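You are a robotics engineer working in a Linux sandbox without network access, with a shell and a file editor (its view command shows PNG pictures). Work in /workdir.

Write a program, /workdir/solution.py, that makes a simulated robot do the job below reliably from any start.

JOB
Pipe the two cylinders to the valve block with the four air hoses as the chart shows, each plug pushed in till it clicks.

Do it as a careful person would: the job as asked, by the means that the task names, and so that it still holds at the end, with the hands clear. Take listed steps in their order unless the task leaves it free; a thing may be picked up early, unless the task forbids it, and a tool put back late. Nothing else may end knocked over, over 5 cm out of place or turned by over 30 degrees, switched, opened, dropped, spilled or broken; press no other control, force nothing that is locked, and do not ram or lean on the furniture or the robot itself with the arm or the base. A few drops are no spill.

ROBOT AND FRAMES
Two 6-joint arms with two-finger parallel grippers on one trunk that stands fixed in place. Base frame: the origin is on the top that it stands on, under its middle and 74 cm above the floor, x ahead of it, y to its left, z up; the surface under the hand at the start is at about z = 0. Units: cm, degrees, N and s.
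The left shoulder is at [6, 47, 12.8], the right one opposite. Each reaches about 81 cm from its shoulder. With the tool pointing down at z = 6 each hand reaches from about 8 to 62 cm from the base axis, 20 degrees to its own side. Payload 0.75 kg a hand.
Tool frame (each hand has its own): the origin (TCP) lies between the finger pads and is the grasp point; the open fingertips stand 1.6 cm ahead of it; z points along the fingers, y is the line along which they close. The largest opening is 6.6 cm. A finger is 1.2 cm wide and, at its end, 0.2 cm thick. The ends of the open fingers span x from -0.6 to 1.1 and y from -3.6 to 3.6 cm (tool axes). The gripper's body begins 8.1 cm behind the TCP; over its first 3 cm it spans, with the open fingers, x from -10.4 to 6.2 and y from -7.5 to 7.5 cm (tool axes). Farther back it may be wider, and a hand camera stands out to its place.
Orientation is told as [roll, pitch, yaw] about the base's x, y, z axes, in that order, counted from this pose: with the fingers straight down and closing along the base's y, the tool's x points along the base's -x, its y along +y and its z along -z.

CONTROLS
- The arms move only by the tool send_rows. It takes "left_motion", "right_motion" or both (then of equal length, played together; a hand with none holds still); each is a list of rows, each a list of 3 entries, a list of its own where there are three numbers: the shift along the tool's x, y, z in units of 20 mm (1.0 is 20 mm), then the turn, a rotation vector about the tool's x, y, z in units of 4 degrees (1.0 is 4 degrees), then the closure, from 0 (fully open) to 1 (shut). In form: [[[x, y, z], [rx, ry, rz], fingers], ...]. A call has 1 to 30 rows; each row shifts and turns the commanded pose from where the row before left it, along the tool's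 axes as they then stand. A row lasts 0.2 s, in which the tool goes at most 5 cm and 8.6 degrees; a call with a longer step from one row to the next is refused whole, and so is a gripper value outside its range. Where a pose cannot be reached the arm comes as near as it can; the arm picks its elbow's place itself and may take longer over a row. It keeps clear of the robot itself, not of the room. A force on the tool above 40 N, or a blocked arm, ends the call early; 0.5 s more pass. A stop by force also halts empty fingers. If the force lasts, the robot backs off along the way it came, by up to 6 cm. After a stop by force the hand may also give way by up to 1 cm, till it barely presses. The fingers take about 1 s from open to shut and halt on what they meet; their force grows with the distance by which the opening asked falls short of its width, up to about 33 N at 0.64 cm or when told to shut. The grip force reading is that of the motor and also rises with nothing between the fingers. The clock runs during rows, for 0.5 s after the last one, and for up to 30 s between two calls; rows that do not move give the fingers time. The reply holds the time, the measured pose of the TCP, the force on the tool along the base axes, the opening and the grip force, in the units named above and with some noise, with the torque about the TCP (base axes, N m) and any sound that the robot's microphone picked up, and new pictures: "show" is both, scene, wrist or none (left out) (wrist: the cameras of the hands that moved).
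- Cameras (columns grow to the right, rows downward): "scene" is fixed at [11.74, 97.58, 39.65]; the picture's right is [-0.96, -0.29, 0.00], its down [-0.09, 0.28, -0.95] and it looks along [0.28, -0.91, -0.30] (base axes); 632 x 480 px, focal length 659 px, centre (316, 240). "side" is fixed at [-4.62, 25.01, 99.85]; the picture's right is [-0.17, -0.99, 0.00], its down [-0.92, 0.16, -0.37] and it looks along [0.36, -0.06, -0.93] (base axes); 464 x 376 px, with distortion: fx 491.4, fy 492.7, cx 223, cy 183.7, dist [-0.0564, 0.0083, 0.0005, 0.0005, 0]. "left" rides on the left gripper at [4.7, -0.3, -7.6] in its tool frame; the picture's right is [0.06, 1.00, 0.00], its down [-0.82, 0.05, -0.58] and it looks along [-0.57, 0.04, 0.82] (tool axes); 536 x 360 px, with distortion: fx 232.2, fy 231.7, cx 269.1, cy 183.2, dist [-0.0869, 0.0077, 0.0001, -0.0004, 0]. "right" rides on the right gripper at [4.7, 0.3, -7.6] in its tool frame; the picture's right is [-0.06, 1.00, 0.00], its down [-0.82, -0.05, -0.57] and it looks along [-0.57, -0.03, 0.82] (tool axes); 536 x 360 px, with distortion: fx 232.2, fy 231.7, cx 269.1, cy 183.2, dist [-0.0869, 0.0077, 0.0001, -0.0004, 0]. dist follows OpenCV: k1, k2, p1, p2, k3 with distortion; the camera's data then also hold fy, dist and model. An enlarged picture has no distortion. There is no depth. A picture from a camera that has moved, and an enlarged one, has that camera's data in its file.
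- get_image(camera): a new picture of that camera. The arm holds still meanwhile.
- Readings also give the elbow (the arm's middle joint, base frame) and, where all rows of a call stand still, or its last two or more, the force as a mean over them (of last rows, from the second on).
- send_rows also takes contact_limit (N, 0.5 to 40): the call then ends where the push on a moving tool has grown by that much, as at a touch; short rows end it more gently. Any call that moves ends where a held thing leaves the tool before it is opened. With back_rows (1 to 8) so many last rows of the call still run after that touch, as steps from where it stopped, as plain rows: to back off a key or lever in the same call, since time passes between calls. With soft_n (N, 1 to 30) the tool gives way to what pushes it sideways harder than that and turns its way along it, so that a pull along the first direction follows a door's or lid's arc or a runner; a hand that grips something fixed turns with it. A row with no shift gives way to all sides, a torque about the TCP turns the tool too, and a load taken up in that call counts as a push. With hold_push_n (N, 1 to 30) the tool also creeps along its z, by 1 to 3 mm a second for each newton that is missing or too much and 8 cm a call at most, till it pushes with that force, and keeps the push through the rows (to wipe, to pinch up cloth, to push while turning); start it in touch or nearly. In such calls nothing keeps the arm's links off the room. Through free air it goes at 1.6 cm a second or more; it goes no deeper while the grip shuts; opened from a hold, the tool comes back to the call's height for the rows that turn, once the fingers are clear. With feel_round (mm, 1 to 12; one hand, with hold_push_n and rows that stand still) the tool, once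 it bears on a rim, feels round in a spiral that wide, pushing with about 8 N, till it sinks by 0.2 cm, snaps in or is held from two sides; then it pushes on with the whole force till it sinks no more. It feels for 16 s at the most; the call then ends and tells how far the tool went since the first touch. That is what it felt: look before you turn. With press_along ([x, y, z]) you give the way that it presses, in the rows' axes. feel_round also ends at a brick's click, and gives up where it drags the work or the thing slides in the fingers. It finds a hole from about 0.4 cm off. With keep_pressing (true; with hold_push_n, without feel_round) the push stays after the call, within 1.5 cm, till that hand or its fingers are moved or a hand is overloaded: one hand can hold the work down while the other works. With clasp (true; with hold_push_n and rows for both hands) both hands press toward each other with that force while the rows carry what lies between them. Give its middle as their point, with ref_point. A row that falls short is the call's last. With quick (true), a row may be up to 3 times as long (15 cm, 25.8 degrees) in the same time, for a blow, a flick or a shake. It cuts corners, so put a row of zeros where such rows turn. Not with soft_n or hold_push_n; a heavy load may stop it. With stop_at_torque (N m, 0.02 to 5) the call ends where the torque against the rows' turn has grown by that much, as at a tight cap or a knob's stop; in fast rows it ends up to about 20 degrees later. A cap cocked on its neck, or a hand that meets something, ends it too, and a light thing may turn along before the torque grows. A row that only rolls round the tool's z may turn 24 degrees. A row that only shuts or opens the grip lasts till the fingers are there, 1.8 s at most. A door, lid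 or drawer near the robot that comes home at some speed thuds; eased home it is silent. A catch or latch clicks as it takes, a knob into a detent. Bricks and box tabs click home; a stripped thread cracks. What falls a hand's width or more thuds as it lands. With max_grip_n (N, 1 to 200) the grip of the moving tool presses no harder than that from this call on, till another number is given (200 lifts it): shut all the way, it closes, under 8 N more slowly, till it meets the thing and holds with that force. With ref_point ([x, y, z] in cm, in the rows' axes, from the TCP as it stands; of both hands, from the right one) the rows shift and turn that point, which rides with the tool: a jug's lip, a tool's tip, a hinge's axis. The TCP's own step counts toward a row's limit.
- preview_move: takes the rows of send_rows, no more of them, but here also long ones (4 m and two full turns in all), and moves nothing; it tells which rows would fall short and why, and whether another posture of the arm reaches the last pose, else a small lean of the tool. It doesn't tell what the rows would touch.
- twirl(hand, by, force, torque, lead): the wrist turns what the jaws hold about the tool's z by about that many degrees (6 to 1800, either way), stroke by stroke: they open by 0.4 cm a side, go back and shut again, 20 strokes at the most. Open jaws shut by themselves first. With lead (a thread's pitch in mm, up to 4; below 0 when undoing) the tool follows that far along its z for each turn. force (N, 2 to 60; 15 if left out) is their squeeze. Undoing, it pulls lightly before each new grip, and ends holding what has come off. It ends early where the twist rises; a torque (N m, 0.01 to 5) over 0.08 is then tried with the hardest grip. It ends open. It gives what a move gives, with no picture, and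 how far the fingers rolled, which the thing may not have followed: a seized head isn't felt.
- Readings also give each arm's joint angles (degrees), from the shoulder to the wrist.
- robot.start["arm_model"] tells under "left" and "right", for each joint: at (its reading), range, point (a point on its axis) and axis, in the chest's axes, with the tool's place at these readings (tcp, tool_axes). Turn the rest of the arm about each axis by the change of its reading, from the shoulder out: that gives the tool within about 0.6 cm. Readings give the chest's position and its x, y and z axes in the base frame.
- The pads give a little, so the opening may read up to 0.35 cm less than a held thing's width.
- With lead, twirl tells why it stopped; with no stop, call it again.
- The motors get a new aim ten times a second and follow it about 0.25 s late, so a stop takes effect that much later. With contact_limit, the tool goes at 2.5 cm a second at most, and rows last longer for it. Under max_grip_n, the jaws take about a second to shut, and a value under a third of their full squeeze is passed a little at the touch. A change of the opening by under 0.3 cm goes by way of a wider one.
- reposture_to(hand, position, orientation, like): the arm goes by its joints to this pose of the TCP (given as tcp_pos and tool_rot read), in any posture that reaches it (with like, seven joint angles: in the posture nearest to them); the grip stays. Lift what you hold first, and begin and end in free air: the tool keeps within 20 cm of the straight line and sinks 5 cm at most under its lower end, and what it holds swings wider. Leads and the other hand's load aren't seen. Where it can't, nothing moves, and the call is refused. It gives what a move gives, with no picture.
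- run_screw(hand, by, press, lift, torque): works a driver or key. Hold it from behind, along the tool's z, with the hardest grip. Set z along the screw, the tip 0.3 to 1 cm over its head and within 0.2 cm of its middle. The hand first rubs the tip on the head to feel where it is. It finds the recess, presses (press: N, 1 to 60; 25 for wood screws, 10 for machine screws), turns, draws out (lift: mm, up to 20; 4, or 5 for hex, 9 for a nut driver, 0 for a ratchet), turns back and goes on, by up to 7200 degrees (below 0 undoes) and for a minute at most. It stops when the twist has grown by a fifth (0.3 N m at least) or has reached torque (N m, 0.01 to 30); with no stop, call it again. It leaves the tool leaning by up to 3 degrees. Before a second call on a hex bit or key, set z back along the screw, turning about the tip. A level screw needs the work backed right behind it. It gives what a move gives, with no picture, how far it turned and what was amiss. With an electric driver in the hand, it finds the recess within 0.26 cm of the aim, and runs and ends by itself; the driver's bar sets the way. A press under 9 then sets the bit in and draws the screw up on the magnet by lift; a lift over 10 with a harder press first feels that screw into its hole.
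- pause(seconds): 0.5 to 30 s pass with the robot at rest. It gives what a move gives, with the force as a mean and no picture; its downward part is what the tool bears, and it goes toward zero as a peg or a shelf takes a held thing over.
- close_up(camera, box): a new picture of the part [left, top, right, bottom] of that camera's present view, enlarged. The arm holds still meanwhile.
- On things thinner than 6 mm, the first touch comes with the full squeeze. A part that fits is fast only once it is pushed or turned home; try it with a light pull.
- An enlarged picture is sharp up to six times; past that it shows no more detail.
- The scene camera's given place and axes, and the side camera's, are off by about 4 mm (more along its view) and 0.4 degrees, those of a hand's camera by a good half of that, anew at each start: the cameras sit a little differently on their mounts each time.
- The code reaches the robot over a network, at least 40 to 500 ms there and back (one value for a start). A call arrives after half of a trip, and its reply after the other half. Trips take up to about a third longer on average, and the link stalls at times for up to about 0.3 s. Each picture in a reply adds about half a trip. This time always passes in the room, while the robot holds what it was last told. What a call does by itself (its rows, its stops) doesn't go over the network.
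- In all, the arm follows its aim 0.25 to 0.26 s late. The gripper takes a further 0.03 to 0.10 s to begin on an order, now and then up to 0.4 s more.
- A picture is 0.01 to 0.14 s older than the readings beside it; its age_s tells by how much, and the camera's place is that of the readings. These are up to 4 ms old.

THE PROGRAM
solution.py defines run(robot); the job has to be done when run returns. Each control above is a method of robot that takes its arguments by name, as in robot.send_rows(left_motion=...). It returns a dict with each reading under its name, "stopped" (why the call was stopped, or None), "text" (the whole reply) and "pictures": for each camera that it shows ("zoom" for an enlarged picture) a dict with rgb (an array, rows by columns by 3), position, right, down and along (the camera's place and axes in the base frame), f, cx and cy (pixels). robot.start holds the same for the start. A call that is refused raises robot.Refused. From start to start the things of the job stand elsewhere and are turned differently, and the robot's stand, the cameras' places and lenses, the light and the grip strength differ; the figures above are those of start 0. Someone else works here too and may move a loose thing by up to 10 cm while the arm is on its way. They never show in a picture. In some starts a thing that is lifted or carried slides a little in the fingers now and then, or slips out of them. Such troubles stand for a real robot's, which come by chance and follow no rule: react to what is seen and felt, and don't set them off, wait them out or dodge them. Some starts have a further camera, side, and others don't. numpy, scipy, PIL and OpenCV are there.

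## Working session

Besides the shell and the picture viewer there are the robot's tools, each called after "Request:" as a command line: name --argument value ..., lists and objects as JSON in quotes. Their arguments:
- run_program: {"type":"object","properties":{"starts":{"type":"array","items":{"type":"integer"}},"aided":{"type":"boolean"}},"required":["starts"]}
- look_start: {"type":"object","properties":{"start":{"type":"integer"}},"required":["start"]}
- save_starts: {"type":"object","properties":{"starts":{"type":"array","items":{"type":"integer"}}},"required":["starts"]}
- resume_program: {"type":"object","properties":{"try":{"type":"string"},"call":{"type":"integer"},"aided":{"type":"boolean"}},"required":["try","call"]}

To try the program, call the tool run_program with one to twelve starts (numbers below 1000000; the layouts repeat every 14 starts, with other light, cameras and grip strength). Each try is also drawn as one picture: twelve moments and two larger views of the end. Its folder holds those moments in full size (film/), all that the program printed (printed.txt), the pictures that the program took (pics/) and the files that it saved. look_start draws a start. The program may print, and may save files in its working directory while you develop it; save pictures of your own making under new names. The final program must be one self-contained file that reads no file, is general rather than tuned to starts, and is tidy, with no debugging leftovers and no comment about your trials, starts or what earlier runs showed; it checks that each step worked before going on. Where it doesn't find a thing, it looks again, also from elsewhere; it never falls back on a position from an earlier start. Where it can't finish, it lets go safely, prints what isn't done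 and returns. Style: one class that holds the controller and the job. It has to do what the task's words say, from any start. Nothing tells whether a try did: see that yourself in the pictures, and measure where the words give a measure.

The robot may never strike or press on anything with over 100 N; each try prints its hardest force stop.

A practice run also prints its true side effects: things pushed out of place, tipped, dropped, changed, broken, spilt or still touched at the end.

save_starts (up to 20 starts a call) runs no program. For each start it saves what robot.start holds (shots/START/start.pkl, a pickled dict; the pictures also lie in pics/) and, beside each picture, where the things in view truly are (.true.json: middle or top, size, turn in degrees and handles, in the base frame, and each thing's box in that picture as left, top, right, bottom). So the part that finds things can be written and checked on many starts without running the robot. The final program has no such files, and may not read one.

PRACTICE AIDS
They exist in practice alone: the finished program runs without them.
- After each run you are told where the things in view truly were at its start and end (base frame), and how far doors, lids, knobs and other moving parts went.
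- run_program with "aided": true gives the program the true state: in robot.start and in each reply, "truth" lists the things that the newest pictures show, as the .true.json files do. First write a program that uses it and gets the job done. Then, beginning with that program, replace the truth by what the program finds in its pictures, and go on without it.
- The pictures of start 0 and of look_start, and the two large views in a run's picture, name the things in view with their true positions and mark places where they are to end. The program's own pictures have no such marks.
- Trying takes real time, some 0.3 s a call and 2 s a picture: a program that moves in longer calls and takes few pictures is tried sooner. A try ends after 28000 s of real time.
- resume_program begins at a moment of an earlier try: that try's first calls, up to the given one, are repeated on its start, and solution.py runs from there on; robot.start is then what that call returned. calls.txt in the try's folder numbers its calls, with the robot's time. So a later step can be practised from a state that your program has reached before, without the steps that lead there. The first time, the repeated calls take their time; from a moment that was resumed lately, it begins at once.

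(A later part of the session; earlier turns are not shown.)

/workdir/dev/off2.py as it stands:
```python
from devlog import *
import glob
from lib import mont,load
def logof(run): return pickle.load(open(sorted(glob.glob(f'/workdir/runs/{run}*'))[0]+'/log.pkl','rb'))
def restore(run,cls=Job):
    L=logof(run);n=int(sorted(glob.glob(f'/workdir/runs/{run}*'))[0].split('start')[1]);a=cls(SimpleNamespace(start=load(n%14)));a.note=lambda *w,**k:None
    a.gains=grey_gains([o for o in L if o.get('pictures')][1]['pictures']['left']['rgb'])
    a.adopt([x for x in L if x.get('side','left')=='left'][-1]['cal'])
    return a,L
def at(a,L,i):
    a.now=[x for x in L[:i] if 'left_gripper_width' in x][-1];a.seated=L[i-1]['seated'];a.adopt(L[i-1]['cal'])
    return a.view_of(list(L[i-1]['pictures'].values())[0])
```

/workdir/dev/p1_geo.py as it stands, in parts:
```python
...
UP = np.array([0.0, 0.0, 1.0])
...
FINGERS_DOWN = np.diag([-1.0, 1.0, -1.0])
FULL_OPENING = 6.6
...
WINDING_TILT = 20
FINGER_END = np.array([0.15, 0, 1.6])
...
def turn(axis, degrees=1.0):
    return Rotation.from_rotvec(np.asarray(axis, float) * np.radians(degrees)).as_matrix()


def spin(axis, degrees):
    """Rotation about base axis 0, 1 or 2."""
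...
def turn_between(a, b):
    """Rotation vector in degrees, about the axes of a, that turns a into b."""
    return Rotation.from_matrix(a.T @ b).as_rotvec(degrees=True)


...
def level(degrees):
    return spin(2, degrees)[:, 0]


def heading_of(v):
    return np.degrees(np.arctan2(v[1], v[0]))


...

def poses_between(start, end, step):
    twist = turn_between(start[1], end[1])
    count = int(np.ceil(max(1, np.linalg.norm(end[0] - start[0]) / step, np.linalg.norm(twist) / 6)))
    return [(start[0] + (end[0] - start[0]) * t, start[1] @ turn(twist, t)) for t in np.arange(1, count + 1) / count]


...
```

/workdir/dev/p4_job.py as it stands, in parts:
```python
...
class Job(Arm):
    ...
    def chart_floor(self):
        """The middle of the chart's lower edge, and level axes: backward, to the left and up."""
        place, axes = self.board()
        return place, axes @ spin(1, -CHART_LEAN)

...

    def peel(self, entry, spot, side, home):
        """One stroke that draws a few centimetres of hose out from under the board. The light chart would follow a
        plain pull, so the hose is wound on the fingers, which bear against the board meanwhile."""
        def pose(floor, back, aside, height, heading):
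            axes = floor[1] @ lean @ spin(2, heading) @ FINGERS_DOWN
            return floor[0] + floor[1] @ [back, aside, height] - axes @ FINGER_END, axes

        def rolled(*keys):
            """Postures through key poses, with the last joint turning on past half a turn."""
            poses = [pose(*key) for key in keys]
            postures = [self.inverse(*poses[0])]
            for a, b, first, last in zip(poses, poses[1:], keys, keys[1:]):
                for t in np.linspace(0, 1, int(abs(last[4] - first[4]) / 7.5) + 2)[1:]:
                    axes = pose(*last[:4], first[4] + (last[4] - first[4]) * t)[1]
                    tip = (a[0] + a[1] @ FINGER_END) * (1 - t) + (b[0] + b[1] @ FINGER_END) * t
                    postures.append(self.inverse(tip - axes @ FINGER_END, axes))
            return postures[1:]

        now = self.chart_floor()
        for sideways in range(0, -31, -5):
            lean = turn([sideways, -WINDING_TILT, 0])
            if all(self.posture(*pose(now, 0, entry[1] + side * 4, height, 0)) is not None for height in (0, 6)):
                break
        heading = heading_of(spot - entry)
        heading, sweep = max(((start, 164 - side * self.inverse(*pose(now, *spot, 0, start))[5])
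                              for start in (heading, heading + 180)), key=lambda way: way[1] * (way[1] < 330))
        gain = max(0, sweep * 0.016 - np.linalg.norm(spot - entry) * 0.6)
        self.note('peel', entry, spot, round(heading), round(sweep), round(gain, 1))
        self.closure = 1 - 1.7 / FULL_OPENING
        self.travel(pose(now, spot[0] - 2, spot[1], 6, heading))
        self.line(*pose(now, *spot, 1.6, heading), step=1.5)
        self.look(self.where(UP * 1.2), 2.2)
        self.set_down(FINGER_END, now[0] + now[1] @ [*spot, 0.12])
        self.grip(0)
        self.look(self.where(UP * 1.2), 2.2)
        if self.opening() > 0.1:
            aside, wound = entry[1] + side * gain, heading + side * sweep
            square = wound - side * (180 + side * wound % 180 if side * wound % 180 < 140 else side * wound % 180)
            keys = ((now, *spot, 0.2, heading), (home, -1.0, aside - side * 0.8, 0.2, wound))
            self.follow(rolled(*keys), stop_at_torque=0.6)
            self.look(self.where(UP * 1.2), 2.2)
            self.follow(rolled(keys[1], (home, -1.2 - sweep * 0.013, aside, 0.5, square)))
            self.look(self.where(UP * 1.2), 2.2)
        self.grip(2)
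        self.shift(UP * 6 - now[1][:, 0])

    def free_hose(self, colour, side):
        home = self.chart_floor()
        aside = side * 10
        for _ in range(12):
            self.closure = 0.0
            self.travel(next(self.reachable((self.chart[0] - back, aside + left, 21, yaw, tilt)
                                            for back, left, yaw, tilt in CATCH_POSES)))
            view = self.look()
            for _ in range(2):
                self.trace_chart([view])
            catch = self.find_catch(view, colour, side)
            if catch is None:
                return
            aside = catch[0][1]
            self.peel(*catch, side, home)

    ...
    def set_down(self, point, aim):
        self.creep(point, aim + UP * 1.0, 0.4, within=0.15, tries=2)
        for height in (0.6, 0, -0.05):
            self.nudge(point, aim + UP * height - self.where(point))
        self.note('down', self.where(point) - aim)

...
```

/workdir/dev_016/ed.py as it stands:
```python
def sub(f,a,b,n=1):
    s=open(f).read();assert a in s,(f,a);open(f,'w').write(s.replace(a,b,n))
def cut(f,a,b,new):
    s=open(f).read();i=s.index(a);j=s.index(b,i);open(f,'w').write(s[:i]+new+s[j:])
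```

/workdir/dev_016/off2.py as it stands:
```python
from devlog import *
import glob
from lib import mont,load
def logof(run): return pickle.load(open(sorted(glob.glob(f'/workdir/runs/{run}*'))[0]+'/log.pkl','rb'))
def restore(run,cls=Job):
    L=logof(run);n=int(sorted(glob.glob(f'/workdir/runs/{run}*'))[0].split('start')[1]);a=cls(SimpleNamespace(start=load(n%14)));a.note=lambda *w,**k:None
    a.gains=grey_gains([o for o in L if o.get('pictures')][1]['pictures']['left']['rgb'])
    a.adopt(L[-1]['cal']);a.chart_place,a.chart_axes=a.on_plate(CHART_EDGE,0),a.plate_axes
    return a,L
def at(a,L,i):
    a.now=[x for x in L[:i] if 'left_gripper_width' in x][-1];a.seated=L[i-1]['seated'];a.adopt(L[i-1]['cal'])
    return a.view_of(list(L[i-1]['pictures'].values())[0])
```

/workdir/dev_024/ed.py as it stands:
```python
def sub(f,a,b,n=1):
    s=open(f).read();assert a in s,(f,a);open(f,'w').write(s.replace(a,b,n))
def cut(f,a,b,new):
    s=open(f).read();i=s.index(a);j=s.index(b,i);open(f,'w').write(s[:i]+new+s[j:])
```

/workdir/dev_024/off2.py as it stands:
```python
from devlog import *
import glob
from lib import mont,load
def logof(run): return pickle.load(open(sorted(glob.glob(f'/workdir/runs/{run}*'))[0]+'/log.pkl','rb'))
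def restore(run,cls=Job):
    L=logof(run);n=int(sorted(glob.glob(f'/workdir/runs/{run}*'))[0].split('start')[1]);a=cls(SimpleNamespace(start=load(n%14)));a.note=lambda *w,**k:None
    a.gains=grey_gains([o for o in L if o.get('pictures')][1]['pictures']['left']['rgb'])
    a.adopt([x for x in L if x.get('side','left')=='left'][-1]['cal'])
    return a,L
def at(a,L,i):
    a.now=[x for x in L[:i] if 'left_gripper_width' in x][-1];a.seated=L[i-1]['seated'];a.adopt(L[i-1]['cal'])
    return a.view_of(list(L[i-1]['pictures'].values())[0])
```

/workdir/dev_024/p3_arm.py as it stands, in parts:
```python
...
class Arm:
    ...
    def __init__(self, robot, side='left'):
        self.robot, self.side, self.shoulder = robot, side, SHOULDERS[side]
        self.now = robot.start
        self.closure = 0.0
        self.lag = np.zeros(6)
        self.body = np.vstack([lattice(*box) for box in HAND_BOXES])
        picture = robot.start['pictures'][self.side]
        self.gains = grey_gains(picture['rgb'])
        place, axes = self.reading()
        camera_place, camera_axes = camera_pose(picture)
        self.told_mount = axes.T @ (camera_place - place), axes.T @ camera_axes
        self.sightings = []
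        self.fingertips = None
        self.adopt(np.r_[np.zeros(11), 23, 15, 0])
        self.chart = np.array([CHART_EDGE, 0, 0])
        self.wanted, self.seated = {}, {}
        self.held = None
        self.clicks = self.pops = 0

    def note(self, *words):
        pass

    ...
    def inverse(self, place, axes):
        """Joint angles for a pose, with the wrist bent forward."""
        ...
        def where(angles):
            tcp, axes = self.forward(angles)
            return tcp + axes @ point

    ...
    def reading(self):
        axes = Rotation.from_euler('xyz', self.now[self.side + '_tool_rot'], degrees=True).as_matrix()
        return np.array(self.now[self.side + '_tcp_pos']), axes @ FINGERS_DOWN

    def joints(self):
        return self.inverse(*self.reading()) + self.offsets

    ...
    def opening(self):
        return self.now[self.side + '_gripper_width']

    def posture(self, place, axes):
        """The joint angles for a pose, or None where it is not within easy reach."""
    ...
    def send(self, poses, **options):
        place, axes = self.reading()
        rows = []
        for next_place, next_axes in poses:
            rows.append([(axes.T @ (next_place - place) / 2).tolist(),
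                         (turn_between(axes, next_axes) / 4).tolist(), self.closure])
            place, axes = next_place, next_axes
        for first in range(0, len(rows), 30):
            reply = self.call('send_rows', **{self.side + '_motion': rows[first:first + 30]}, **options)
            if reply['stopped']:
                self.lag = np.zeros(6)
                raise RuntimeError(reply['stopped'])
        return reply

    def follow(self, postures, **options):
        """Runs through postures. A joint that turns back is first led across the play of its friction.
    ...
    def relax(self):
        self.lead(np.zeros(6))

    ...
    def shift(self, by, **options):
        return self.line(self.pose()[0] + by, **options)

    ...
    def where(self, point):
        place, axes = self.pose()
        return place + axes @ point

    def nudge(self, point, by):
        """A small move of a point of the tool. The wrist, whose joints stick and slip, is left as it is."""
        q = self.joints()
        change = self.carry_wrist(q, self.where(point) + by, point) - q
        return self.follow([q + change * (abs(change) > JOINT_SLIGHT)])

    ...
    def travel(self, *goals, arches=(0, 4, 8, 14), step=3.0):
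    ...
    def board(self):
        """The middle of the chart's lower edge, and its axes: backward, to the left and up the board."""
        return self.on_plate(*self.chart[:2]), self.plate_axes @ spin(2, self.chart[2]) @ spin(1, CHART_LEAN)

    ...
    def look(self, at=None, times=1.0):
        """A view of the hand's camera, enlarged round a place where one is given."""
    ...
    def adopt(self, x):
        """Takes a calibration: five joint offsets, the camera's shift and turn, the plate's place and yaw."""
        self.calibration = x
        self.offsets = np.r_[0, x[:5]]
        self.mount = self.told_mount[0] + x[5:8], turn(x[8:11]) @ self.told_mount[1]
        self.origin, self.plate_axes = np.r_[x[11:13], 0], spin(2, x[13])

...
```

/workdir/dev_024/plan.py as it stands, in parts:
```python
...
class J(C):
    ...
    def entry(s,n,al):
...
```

View /workdir/v/a.png

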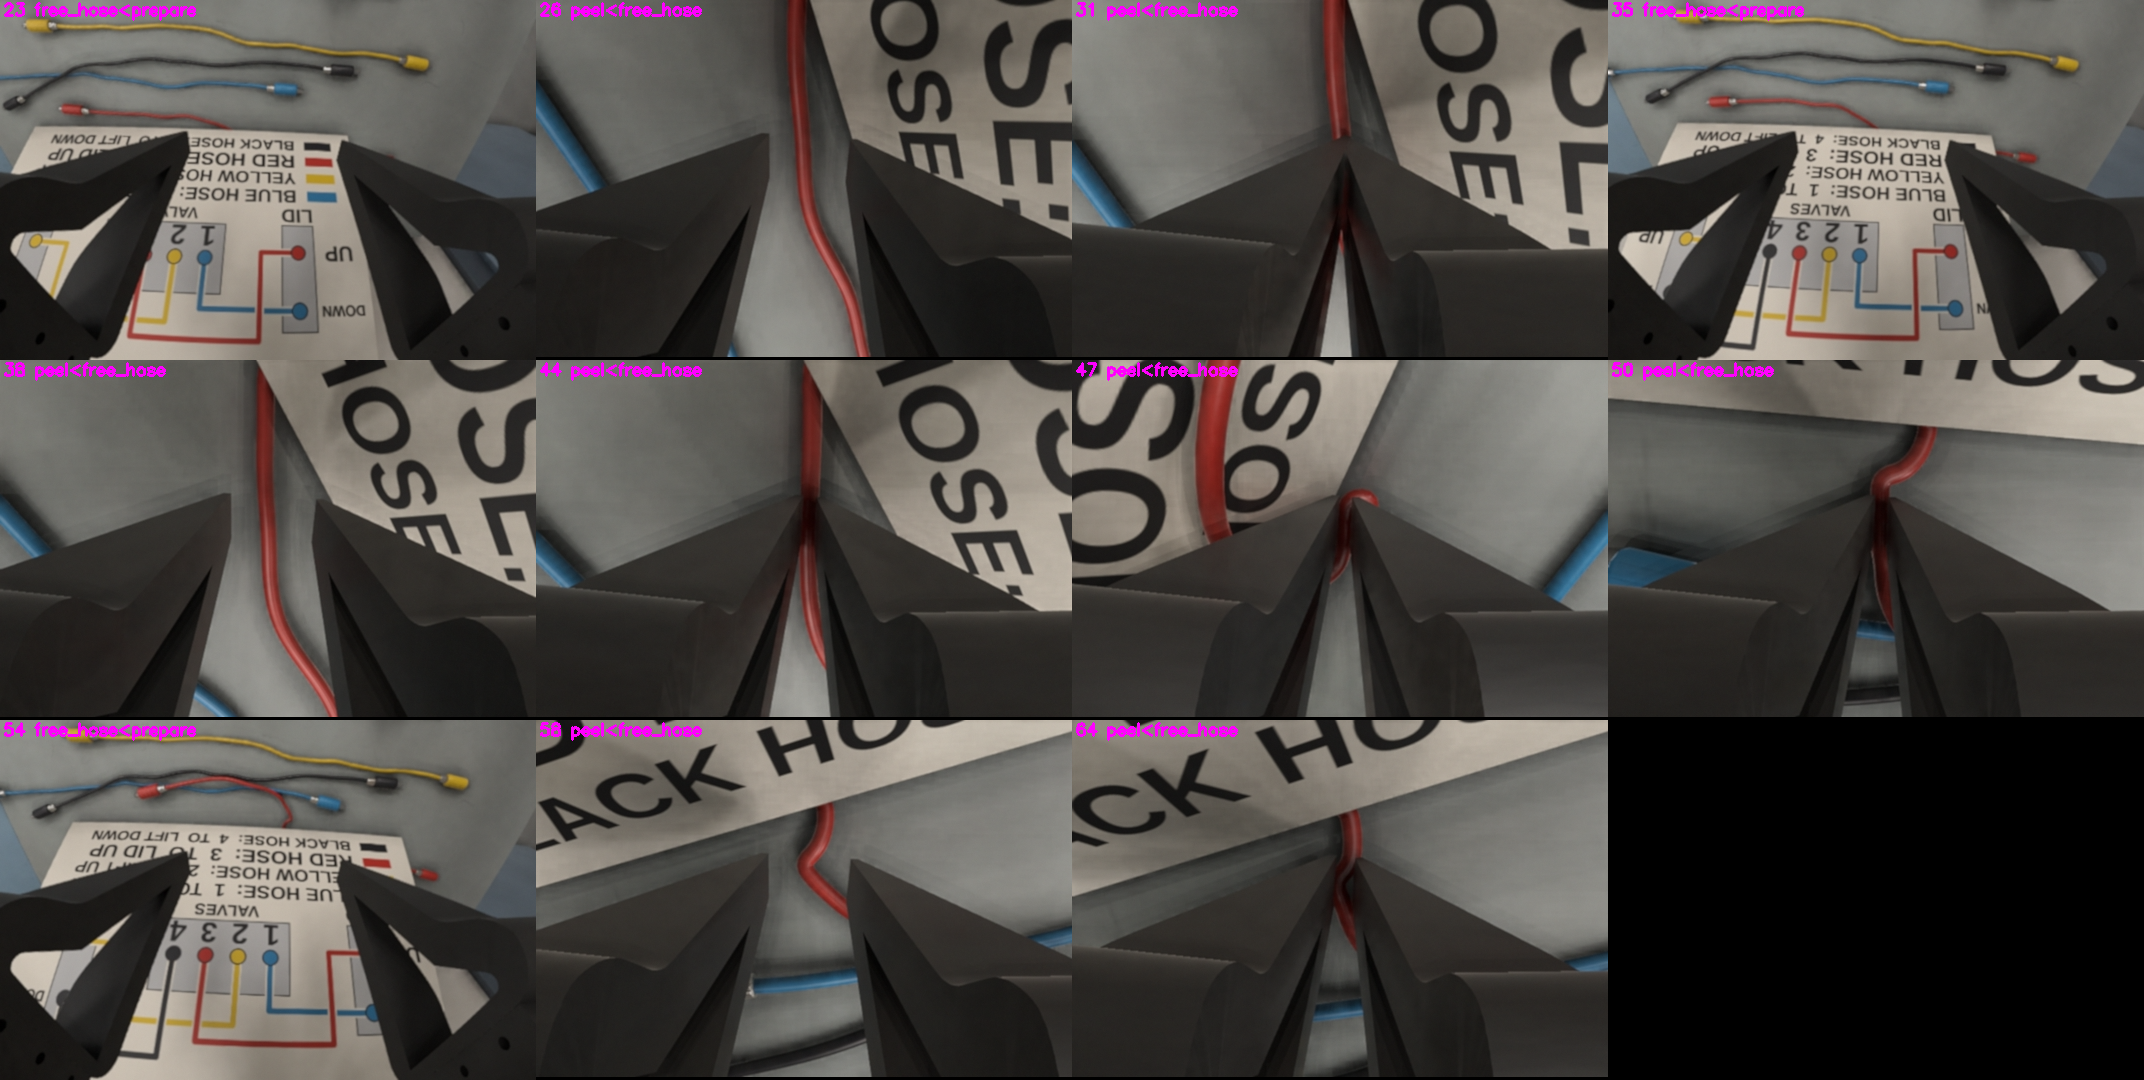

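```bash
cd /workdir/dev; python - <<'E'
from ed import *
f='p3_arm.py'
cut(f,"        place, axes = self.reading()\n        rows = []","        for first in range(0, len(rows), 30):","""        place, axes = self.reading()
        rows = []
        for goal in poses:
            for next_place, next_axes in poses_between((place, axes), goal, 4.8, 24 if options.get('quick') else 8.4):
                rows.append([(axes.T @ (next_place - place) / 2).tolist(),
                             (turn_between(axes, next_axes) / 4).tolist(), self.closure])
                place, axes = next_place, next_axes
""")
g='p1_geo.py'
sub(g,"def poses_between(start, end, step):","def poses_between(start, end, step, degrees=6):")
sub(g,"np.linalg.norm(twist) / 6)","np.linalg.norm(twist) / degrees)")
f='p4_job.py'
cut(f,"    def peel(self","    def free_hose",'''    def peel(self, entry, spot, side, home):
        """One stroke that draws some hose out from under the board. The light chart would follow a plain pull,
        so the hose is wound on the fingers, which bear against the board meanwhile, and unwound again."""
        def pose(tip, heading, tilt=WINDING_TILT):
            axes = home[1] @ turn([sideways, -tilt, 0]) @ spin(2, heading) @ FINGERS_DOWN
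            return tip - axes @ FINGER_END, axes

        def roll(tip, start, end, tilt=WINDING_TILT):
            first, last = np.r_[self.where(FINGER_END)[:2], tip[2], start, tilt], np.r_[tip, end, WINDING_TILT]
            keys = np.linspace(first, last, int(abs(end - start) / 17) + 2)[1:]
            self.follow([self.inverse(*pose(key[:3], *key[3:])) for key in keys], quick=True, stop_at_torque=0.6)

        place, axes = self.chart_floor()
        grip = place + axes @ [*spot, 0]
        sideways = next((lean for lean in range(0, -30, -5)
                         if self.posture(*pose(grip + axes @ [1, side * 3, 5], 0)) is not None), -30)
        heading = heading_of(axes @ [*(spot - entry), 0]) - heading_of(home[1][:, 0])
        tilt = WINDING_TILT - 10 * abs(level(heading)[1])
        heading, sweep = max(((start, 165 - side * self.inverse(*pose(grip, start))[5])
                              for start in (heading, heading + 180)), key=lambda way: way[1] * (way[1] < 330))
        self.note('peel', entry, spot, round(heading), round(sweep), sideways)
        self.closure = 1 - 1.7 / FULL_OPENING
        self.travel(pose(grip - axes[:, 0] * 1.5 + UP * 5, heading, tilt), pose(grip + UP * 1.6, heading, tilt), arches=(0,))
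        self.look(self.where(UP * 1.2), 2.2)
        self.set_down(FINGER_END, grip + UP * 0.1)
        self.closure = 1.0
        self.nudge(FINGER_END, -UP * 0.25)
        self.grip(0)
        self.look(self.where(UP * 1.2), 2.2)
        if self.opening() > 0.1:
            self.relax()
            aside, wound = entry[1] + side * sweep * 0.005, heading + side * sweep
            roll(home[0] + home[1] @ [-0.8, aside - side * 0.5, 0.25], heading, wound, tilt)
            self.look(self.where(UP * 1.2), 2.2)
            roll(home[0] + home[1] @ [-3.2, aside, 0.5], wound, wound - side * (140 + (side * wound - 140) % 180))
            self.look(self.where(UP * 1.2), 2.2)
        self.grip(2)
        self.shift(UP * 6 - axes[:, 0])

''')
sub(f,"for _ in range(12):\n            self.closure = 0.0","for _ in range(5):\n            self.closure = 0.0")
E
```

```text
(no output)
```

Request:
run_program --starts '[0]' --aided true

```text
start 0: the program crashed; ended at 43 s after 23 calls; force stops 0; side effects: none; picture: runs/026_start0/film.png
truly, at the start (base frame, cm): blue air hose middle [42.6, 6.4, 0.3]; blue hose plug middle [43.2, 27.4, 0.6], turned 179.0 degrees; blue hose plug middle [42.2, -14.5, 0.6], turned 0.0 degrees; yellow air hose middle [38.0, 21.1, 0.3]; yellow hose plug middle [39.2, 42.0, 0.6], turned -4.0 degrees; yellow hose plug middle [36.8, 0.2, 0.6], turned 177.0 degrees; red air hose middle [48.9, 21.5, 0.4]; red hose plug middle [51.7, 42.2, 0.7], turned -12.0 degrees; red hose plug middle [46.3, 0.8, 0.6], turned 175.0 degrees; black air hose middle [41.3, 12.7, 0.5]; black hose plug middle [40.7, 33.6, 0.6], turned -180.0 degrees; black hose plug middle [45.4, -7.7, 0.6], turned 19.0 degrees; air line chart middle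 [58.2, 15.1, 13.3], turned -90.0 degrees; plug-in relay middle [31.8, -22.8, 2.0], turned -90.0 degrees; red fuse middle [25.8, -22.8, 1.9], turned -90.0 degrees; terminal plug middle [19.8, -26.0, 1.7], turned -90.0 degrees
truly, at the end (base frame, cm): blue air hose middle [42.6, 6.4, 0.3]; blue hose plug middle [43.2, 27.4, 0.6], turned 179.0 degrees; blue hose plug middle [42.2, -14.5, 0.6], turned 0.0 degrees; yellow air hose middle [38.0, 21.1, 0.3]; yellow hose plug middle [39.2, 42.0, 0.6], turned -4.0 degrees; yellow hose plug middle [36.8, 0.2, 0.6], turned 177.0 degrees; red air hose middle [48.9, 21.5, 0.4]; red hose plug middle [51.7, 42.2, 0.7], turned -12.0 degrees; red hose plug middle [46.3, 0.8, 0.6], turned 175.0 degrees; black air hose middle [41.3, 12.7, 0.5]; black hose plug middle [40.7, 33.6, 0.6], turned -180.0 degrees; black hose plug middle [45.4, -7.7, 0.6], turned 19.0 degrees; air line chart middle [58.2, 15.1, 13.3], turned -90.0 degrees; power converter middle [25.8, -37.2, 1.8], turned -90.0 degrees; plug-in relay middle [31.8, -37.2, 2.0], turned -90.0 degrees; logic card middle [25.8, -32.4, 2.3], turned -90.0 degrees
.89]
14 find_plate<prepare 24.7 [-12.13  10.02  28.75] F [1.3, 2.0, -3.7] w 6.62   
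15 PIC find_plate<prepare ('black', array([17.4, 18.6,  0.6]), 90)  
    > calibrated 6 0.15 [-0.    0.29 -2.89 -1.07 -0.5   0.11  0.2  -0.05 -0.09  0.04 -0.09 23.96 15.48  0.89]
16 read_chart<prepare 27.9 [ 2.02  3.14 25.09] F [-0.8, -0.4, 1.8] w 6.62   
17 PIC read_chart<prepare ('blue', array([19.9, 12.4,  0.6]), 90)  
    > chart [25.  0.  0.] 0.82
18 caught_hoses<prepare 32.5 [10.07 -5.13 24.  ] F [-3.1, 3.8, -2.0] w 6.62   
19 PIC caught_hoses<prepare ('yellow', array([ 13.5, -14.8,   0.6]), 90)  
20 caught_hoses<prepare 35.9 [14.99 23.98 26.72] F [0.8, -0.4, -3.1] w 6.62   
21 PIC caught_hoses<prepare ('yellow', array([15.9, 27. ,  0.6]), 90)  
    > traced [25.   -0.05  0.  ] 30.7
    > edge red 1.19 3.3261182001594625 27.26941128637091
22 free_hose<prepare 42.1 [18.74  9.96 20.89] F [-4.8, 2.2, -2.1] w 6.62   
23 PIC free_hose<prepare ('blue', array([19.9, 12.4,  0.6]), 90)  
    > traced [25.   -0.15  0.1 ] 13.1
    > traced [25.   -0.15  0.1 ] 13.1
Traceback (most recent call last):
  File "solution.py", line 3, in run
    def run(robot): E(robot).go()
                    ~~~~~~~~~~~^^
  File "/workdir/dev/devlog.py", line 37, in go
    try: s.run()
         ~~~~~^^
  File "/workdir/dev/exp1.py", line 4, in run
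    s.prepare()
    ~~~~~~~~~^^
  File "/workdir/dev/p4_job.py", line 465, in prepare
    self.free_hose(colour, side)
    ~~~~~~~~~~~~~~^^^^^^^^^^^^^^
  File "/workdir/dev/p4_job.py", line 163, in free_hose
    self.peel(*catch, side, home)
    ~~~~~~~~~^^^^^^^^^^^^^^^^^^^^
  File "/workdir/dev/p4_job.py", line 124, in peel
    sideways = next((lean for lean in range(0, -30, -5)
  File "/workdir/dev/p4_job.py", line 125, in <genexpr>
    if self.posture(*pose(grip + axes @ [1, side * 3, 5], 0)) is not None), -30)
                     ~~~~^^^^^^^^^^^^^^^^^^^^^^^^^^^^^^^^^^^
  File "/workdir/dev/p4_job.py", line 114, in pose
    axes = home[1] @ turn([sideways, -tilt, 0]) @ spin(2, heading) @ FINGERS_DOWN
                           ^^^^^^^^
NameError: cannot access free variable 'sideways' where it is not associated with a value in enclosing scope
```

```bash
cd /workdir/dev; python - <<'E'
from ed import *
f='p4_job.py'
cut(f,"        sideways = next((lean","        heading = heading_of(axes @","""        for sideways in range(0, -31, -5):
            if self.posture(*pose(grip + axes @ [1, side * 3, 5], 0)) is not None:
                break
""")
E
cat fake.py; python -m pyflakes p4_job.py 2>&1 | grep -v "may be undefined" | head
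```

```text
# kinematic stand-in for the robot: catches programming errors before a real try
import sys,time;sys.path.insert(0,'/workdir/dev')
from arm import *
import lib,ctl,json,glob
class Fake:
    class Refused(Exception): pass
    def __init__(s,n):
        s.start=lib.load(n);s.o=dict(s.start);T=[]
        for f in glob.glob(f'/workdir/shots/{n}/pics/*.true.json'):
            j=json.load(open(f)); T+=j if isinstance(j,list) else j['things']
        s.start['truth']=s.o['truth']=T;s.o['stopped']=None;s.o['text']='heard: snap'
    def send_rows(s,**k):
        o=s.o=dict(s.o);o['pictures']={}
        for h in('left','right'):
            p=np.array(o[h+'_tcp_pos']);R=lib.rmat(o[h+'_tool_rot']);q=np.array(o[h+'_joint angles'])[[0,1,3,4,5,6]]
            for d,r,g in k.get(h+'_motion',[]):
                assert np.linalg.norm(d)<=2.5 and np.linalg.norm(r)<=2.15,(d,r)
                p=p+R@d*2;R=R@turn(r,4);o['time']=round(o['time']+.2,1);o[h+'_gripper_width']=1.18 if g==1 else round(6.6*(1-g),2)
                Q=ctl.ik(h,p,R)
                if not Q: print('UNREACHABLE',p);continue
                q2=min(Q,key=lambda x:abs(x-q).sum())
                if abs(q2-q).max()>25: print('JUMP',q,q2)
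                q=q2
            o[h+'_tcp_pos']=p.round(2).tolist();o[h+'_tool_rot']=lib.rpy(R).round(2).tolist();o[h+'_joint angles']=np.insert(q,2,0).tolist()
        return o
    def get_image(s,camera): return dict(s.o,pictures=s.start['pictures'])
    def close_up(s,camera,box): return dict(s.o,pictures={'zoom':s.start['pictures']['left']})
if __name__=='__main__':
    import aid2
    class B(aid2.A):
        def near(s,col,P): return super().near(col,P) if s.closure<1 else (s.pose()[0]+s.pose()[1][:,2]*1.2,-UP)
    for n in map(int,sys.argv[1:]):
        t=time.time();B(Fake(n)).run();print('cpu',time.time()-t)
python3.13: No module named pyflakes
```

```bash
cd /workdir/dev; cat > dry.py <<'E'
# kinematic stand-in built on a logged moment
from off2 import *
class Dry:
    class Refused(Exception): pass
    def __init__(s,start,o): s.start=start;s.o=dict(o);s.pic=list(o['pictures'].values())[0];s.width=.28;s.o['stopped']=None;s.o['text']='heard: snap'
    def send_rows(s,**k):
        o=s.o=dict(s.o);o['pictures']={}
        for h in('left','right'):
            p=np.array(o[h+'_tcp_pos']);R=Rotation.from_euler('xyz',o[h+'_tool_rot'],degrees=True).as_matrix()@FINGERS_DOWN
            for d,r,g in k.get(h+'_motion',[]):
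                m=3 if k.get('quick') else 1
                assert np.linalg.norm(d)<=2.5*m and np.linalg.norm(r)<=2.15*m,(d,r)
                p=p+R@d*2;R=R@turn(r,4);o['time']=round(o['time']+.2,1);o[h+'_gripper_width']=s.width if g==1 else round(6.6*(1-g),2)
            o[h+'_tcp_pos']=p.tolist();o[h+'_tool_rot']=Rotation.from_matrix(R@FINGERS_DOWN).as_euler('xyz',degrees=True).tolist()
        return o
    def get_image(s,camera): return dict(s.o,pictures={camera:s.pic})
    def close_up(s,camera,box): return dict(s.o,pictures={'zoom':s.pic})
def dry(run,i,cls=X):
    b,L=restore(run);r=Dry(b.robot.start,L[i-1]);a=cls(r);a.gains=b.gains;a.adopt(L[i-1]['cal']);a.chart=L[i-1]['chart'];a.now=[x for x in L[:i] if 'left_tcp_pos' in x][-1];r.o.update({k:v for k,v in a.now.items() if k.startswith(('left_','right_','time'))});r.o['truth']=[]
    return a
E
python - <<'E'
from dry import *
a=dry('026',23)
old=a.call
def call(n,**k):
    o=old(n,**k);print('      q',a.joints().round());return o
a.call=call
a.peel(np.array([0,5.3]),np.array([-1.12,2.48]),1,a.chart_floor())
a.peel(np.array([0,-10.3]),np.array([-1.12,-8.48]),-1,a.chart_floor())
E
```

```text
    > peel [0.  5.3] [-1.12  2.48] -112 224 0
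    > leg 0.7 [ 37.  31.  85.  -8.  57. -69.]
1 peel 46.1 [23.66  2.32  2.88] F [-4.8, 2.2, -2.1] w 1.7   ['heard: snap']
      q [ 37.  31.  84.  -8.  57. -69.]
2 peel 46.1 [23.66  2.32  2.88] F [-4.8, 2.2, -2.1] w 1.7   ['heard: snap']
      q [ 37.  31.  84.  -8.  57. -69.]
3 set_down<peel 46.3 [23.42  2.1   2.26] F [-4.8, 2.2, -2.1] w 1.7   ['heard: snap']
      q [ 38.  32.  84.  -8.  57. -69.]
4 set_down<peel 46.5 [23.56  2.27  1.67] F [-4.8, 2.2, -2.1] w 1.7   ['heard: snap']
      q [ 37.  33.  84.  -8.  57. -69.]
5 set_down<peel 46.7 [23.56  2.27  1.67] F [-4.8, 2.2, -2.1] w 1.7   ['heard: snap']
      q [ 37.  33.  84.  -8.  57. -69.]
    > down [-0.  0.  0.]
6 peel 46.9 [23.56  2.26  1.42] F [-4.8, 2.2, -2.1] w 0.28   ['heard: snap']
      q [ 37.  33.  84.  -8.  57. -69.]
7 peel 47.1 [23.56  2.26  1.42] F [-4.8, 2.2, -2.1] w 0.28   ['heard: snap']
      q [ 37.  33.  84.  -8.  57. -69.]
8 peel 47.1 [23.56  2.26  1.42] F [-4.8, 2.2, -2.1] w 0.28   ['heard: snap']
      q [ 37.  33.  84.  -8.  57. -69.]
9 lead<relax 47.3 [23.44  2.22  1.7 ] F [-4.8, 2.2, -2.1] w 0.28   ['heard: snap']
      q [ 38.  33.  84.  -8.  57. -69.]
10 roll<peel 50.1 [23.45  6.12  2.26] F [-4.8, 2.2, -2.1] w 0.28   ['heard: snap']
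      q [ 36.  24. 100. -18.  41. 161.]
11 peel 50.1 [23.45  6.12  2.26] F [-4.8, 2.2, -2.1] w 0.28   ['heard: snap']
      q [ 36.  24. 100. -18.  41. 161.]
12 roll<peel 53.7 [21.    6.21  1.95] F [-4.8, 2.2, -2.1] w 0.28   ['heard: snap']
      q [  38.   21.  105.  -20.   39. -128.]
13 peel 53.7 [21.    6.21  1.95] F [-4.8, 2.2, -2.1] w 0.28   ['heard: snap']
      q [  38.   21.  105.  -20.   39. -128.]
14 peel 53.9 [21.    6.21  1.95] F [-4.8, 2.2, -2.1] w 2.0   ['heard: snap']
      q [  38.   21.  105.  -20.   39. -128.]
15 peel 54.5 [20.26  5.99  8.29] F [-4.8, 2.2, -2.1] w 2.0   ['heard: snap']
      q [  39.   14.  102.  -17.   48. -131.]
    > peel [  0.  -10.3] [-1.12 -8.48] 302 165 0
    > leg 0.7 [47. 46. 57. -9. 70. -8.]
16 peel 58.9 [23.69 -8.36  2.18] F [-4.8, 2.2, -2.1] w 1.7   ['heard: snap']
      q [46. 47. 57. -9. 70. -8.]
17 peel 58.9 [23.69 -8.36  2.18] F [-4.8, 2.2, -2.1] w 1.7   ['heard: snap']
      q [46. 47. 57. -9. 70. -8.]
18 creep<set_down 59.1 [23.63 -9.01  4.09] F [-4.8, 2.2, -2.1] w 1.7   ['heard: snap']
      q [47. 45. 57. -9. 70. -8.]
19 creep<set_down 59.3 [23.7  -8.72  3.1 ] F [-4.8, 2.2, -2.1] w 1.7   ['heard: snap']
      q [47. 46. 57. -9. 70. -8.]
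20 set_down<peel 59.5 [23.65 -8.67  2.28] F [-4.8, 2.2, -2.1] w 1.7   ['heard: snap']
      q [47. 47. 57. -9. 70. -8.]
21 set_down<peel 59.7 [23.66 -8.68  1.68] F [-4.8, 2.2, -2.1] w 1.7   ['heard: snap']
      q [47. 48. 56. -9. 70. -8.]
22 set_down<peel 59.9 [23.66 -8.68  1.68] F [-4.8, 2.2, -2.1] w 1.7   ['heard: snap']
      q [47. 48. 56. -9. 70. -8.]
    > down [-0.  0. -0.]
23 peel 60.1 [23.66 -8.68  1.43] F [-4.8, 2.2, -2.1] w 0.28   ['heard: snap']
      q [47. 48. 56. -9. 70. -8.]
24 peel 60.3 [23.66 -8.68  1.43] F [-4.8, 2.2, -2.1] w 0.28   ['heard: snap']
      q [47. 48. 56. -9. 70. -8.]
25 peel 60.3 [23.66 -8.68  1.43] F [-4.8, 2.2, -2.1] w 0.28   ['heard: snap']
      q [47. 48. 56. -9. 70. -8.]
26 lead<relax 60.5 [23.55 -8.74  1.77] F [-4.8, 2.2, -2.1] w 0.28   ['heard: snap']
      q [47. 48. 56. -9. 70. -8.]
27 roll<peel 62.5 [ 23.19 -10.52   1.37] F [-4.8, 2.2, -2.1] w 0.28   ['heard: snap']
      q [  50.   46.   62.  -18.   61. -165.]
28 peel 62.5 [ 23.19 -10.52   1.37] F [-4.8, 2.2, -2.1] w 0.28   ['heard: snap']
      q [  50.   46.   62.  -18.   61. -165.]
29 roll<peel 65.3 [ 21.5  -11.32   3.06] F [-4.8, 2.2, -2.1] w 0.28   ['heard: snap']
      q [ 52.  43.  64. -18.  61.  61.]
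30 peel 65.3 [ 21.5  -11.32   3.06] F [-4.8, 2.2, -2.1] w 0.28   ['heard: snap']
      q [ 52.  43.  64. -18.  61.  61.]
31 peel 65.5 [ 21.5  -11.32   3.06] F [-4.8, 2.2, -2.1] w 2.0   ['heard: snap']
      q [ 52.  43.  64. -18.  61.  61.]
32 peel 66.1 [ 20.64 -11.52   9.42] F [-4.8, 2.2, -2.1] w 2.0   ['heard: snap']
      q [ 53.  38.  61. -17.  68.  59.]
```

```bash
cd /workdir; ls; cat solution.py; wc -l dev/*.py; cat dev/exp1.py; cat dev/devlog.py
```

```text
dev
dev_016
dev_024
pics
runs
shots
solution.py
start0
v
import sys; sys.path.insert(0,'/workdir/dev')
from exp1 import *
def run(robot): E(robot).go()
     8 dev/a.py
   111 dev/aid2.py
    66 dev/aided.py
   295 dev/arm.py
    40 dev/ba0.py
    20 dev/ba1.py
    11 dev/ba2.py
    30 dev/calrun.py
    94 dev/ctl.py
    43 dev/design.py
    46 dev/design_r.py
    40 dev/devlog.py
    20 dev/dry.py
     4 dev/ed.py
     5 dev/exp1.py
    33 dev/fake.py
     7 dev/fits.py
    35 dev/fric.py
    15 dev/lay.py
    45 dev/lib.py
    65 dev/model_ba.py
     9 dev/mont.py
    22 dev/off.py
    12 dev/off2.py
   153 dev/p1_geo.py
   306 dev/p2_see.py
   340 dev/p3_arm.py
   483 dev/p4_job.py
    79 dev/plan.py
    62 dev/ring0.py
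    22 dev/servo0.py
    23 dev/servo1.py
    11 dev/show.py
    27 dev/stiff.py
    16 dev/strip.py
    14 dev/t_chart.py
    18 dev/t_find.py
    17 dev/t_find2.py
    13 dev/t_held.py
     8 dev/t_lying.py
    15 dev/t_lying2.py
    22 dev/t_model.py
     7 dev/t_tip.py
    12 dev/t_trace.py
    17 dev/t_trace2.py
    17 dev/tag.py
    16 dev/vw.py
  2774 total
from devlog import *
class E(X):
    def run(s):
        s.prepare()
        s.closure=0;s.travel(s.over_plate(13,10,27,0,0));s.look()
import sys,pickle,inspect,os
from p4_job import *
np.set_printoptions(precision=2,suppress=True,linewidth=170,legacy='1.25')
SKIP={'call','send','follow','line','shift','grip','nudge','travel','look','<lambda>','<genexpr>','<listcomp>'}
def overlay(v,fits,txt):
    im=np.clip((np.maximum(v.rgb,0)/255)**.7*255,0,255).astype(np.uint8).copy()
    for f in fits:
        for h in f.hulls: cv2.polylines(im,[(h*16).astype(np.int32)],True,(0,255,0),1,cv2.LINE_AA,4)
    cv2.putText(im,txt,(3,15),0,.5,(255,0,255),2);return im
class Logged:
    MAXT=3
    log=[];fits=[]
    def note(s,*w,view=None,fits=()):
        print('    >',*w)
        if w[0]=='TROUBLE':
            s.troubles=getattr(s,'troubles',0)+1
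            if s.troubles>=s.MAXT: raise KeyboardInterrupt
        if view is not None: s.fits.append((len(s.log),w[0],cv2.imencode('.jpg',overlay(view,fits,f'{len(s.log)} {w[0]}')[...,::-1])[1]))
    def call(s,name,**k):
        st=[];f=sys._getframe(1)
        while f:
            if f.f_code.co_name not in SKIP and '/dev/' in f.f_code.co_filename: st.append(f.f_code.co_name)
            f=f.f_back
        o=super().call(name,**k);o=dict(o);o['tag']='<'.join(st[:2]);o['call']=name;o['args']=k;o['cal']=s.calibration;o['seated']=dict(s.seated);o['chart']=s.chart;o['side']=s.side;s.log.append(o)
        ex=[l[:70] for l in o['text'].split('\n') if l.startswith(('heard','the left tool went'))]
        if 'left_tcp_pos' in o and name!='get_image':
            p,R=s.pose();print(len(s.log),o['tag'],o['time'],((p-s.origin)@s.plate_axes),'F',o[s.side+'_ft_force'],'w',o[s.side+'_gripper_width'],'R'*(s.side=='right'),(o['stopped'] or '')[:90],ex or '')
        else:
            T=o.get('truth') or [];P=s.where(HELD_CENTRE);tr=[t for t in T if t['name'].endswith('plug') and 'hose' in t['name']]
            ch=[(t['centre'],t['yaw']) for t in T if t['name']=='air line chart' and (abs(t['yaw']+90)>.5 or abs(t['centre'][1]-15)>.3)]
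            row=min((18.3,23.3,28.3),key=lambda r:abs(r-s.origin[0]));P=(P-s.origin)@s.plate_axes
            tr=sorted(((t['name'].split()[0],(np.array(t['centre'])-[row,15,0]).round(1),t['tilt']) for t in tr),key=lambda t:np.linalg.norm(t[1]-P))[:1]
            print(len(s.log),'PIC',o['tag'],*tr,ch or '',ex or '')
        return o
    def go(s):
        s.log.clear();s.fits.clear()
        try: s.run()
        except KeyboardInterrupt: print('ABORT')
        finally: pickle.dump(s.log,open('log.pkl','wb'));pickle.dump(s.fits,open('fits.pkl','wb'))
class X(Logged,Job): pass
```

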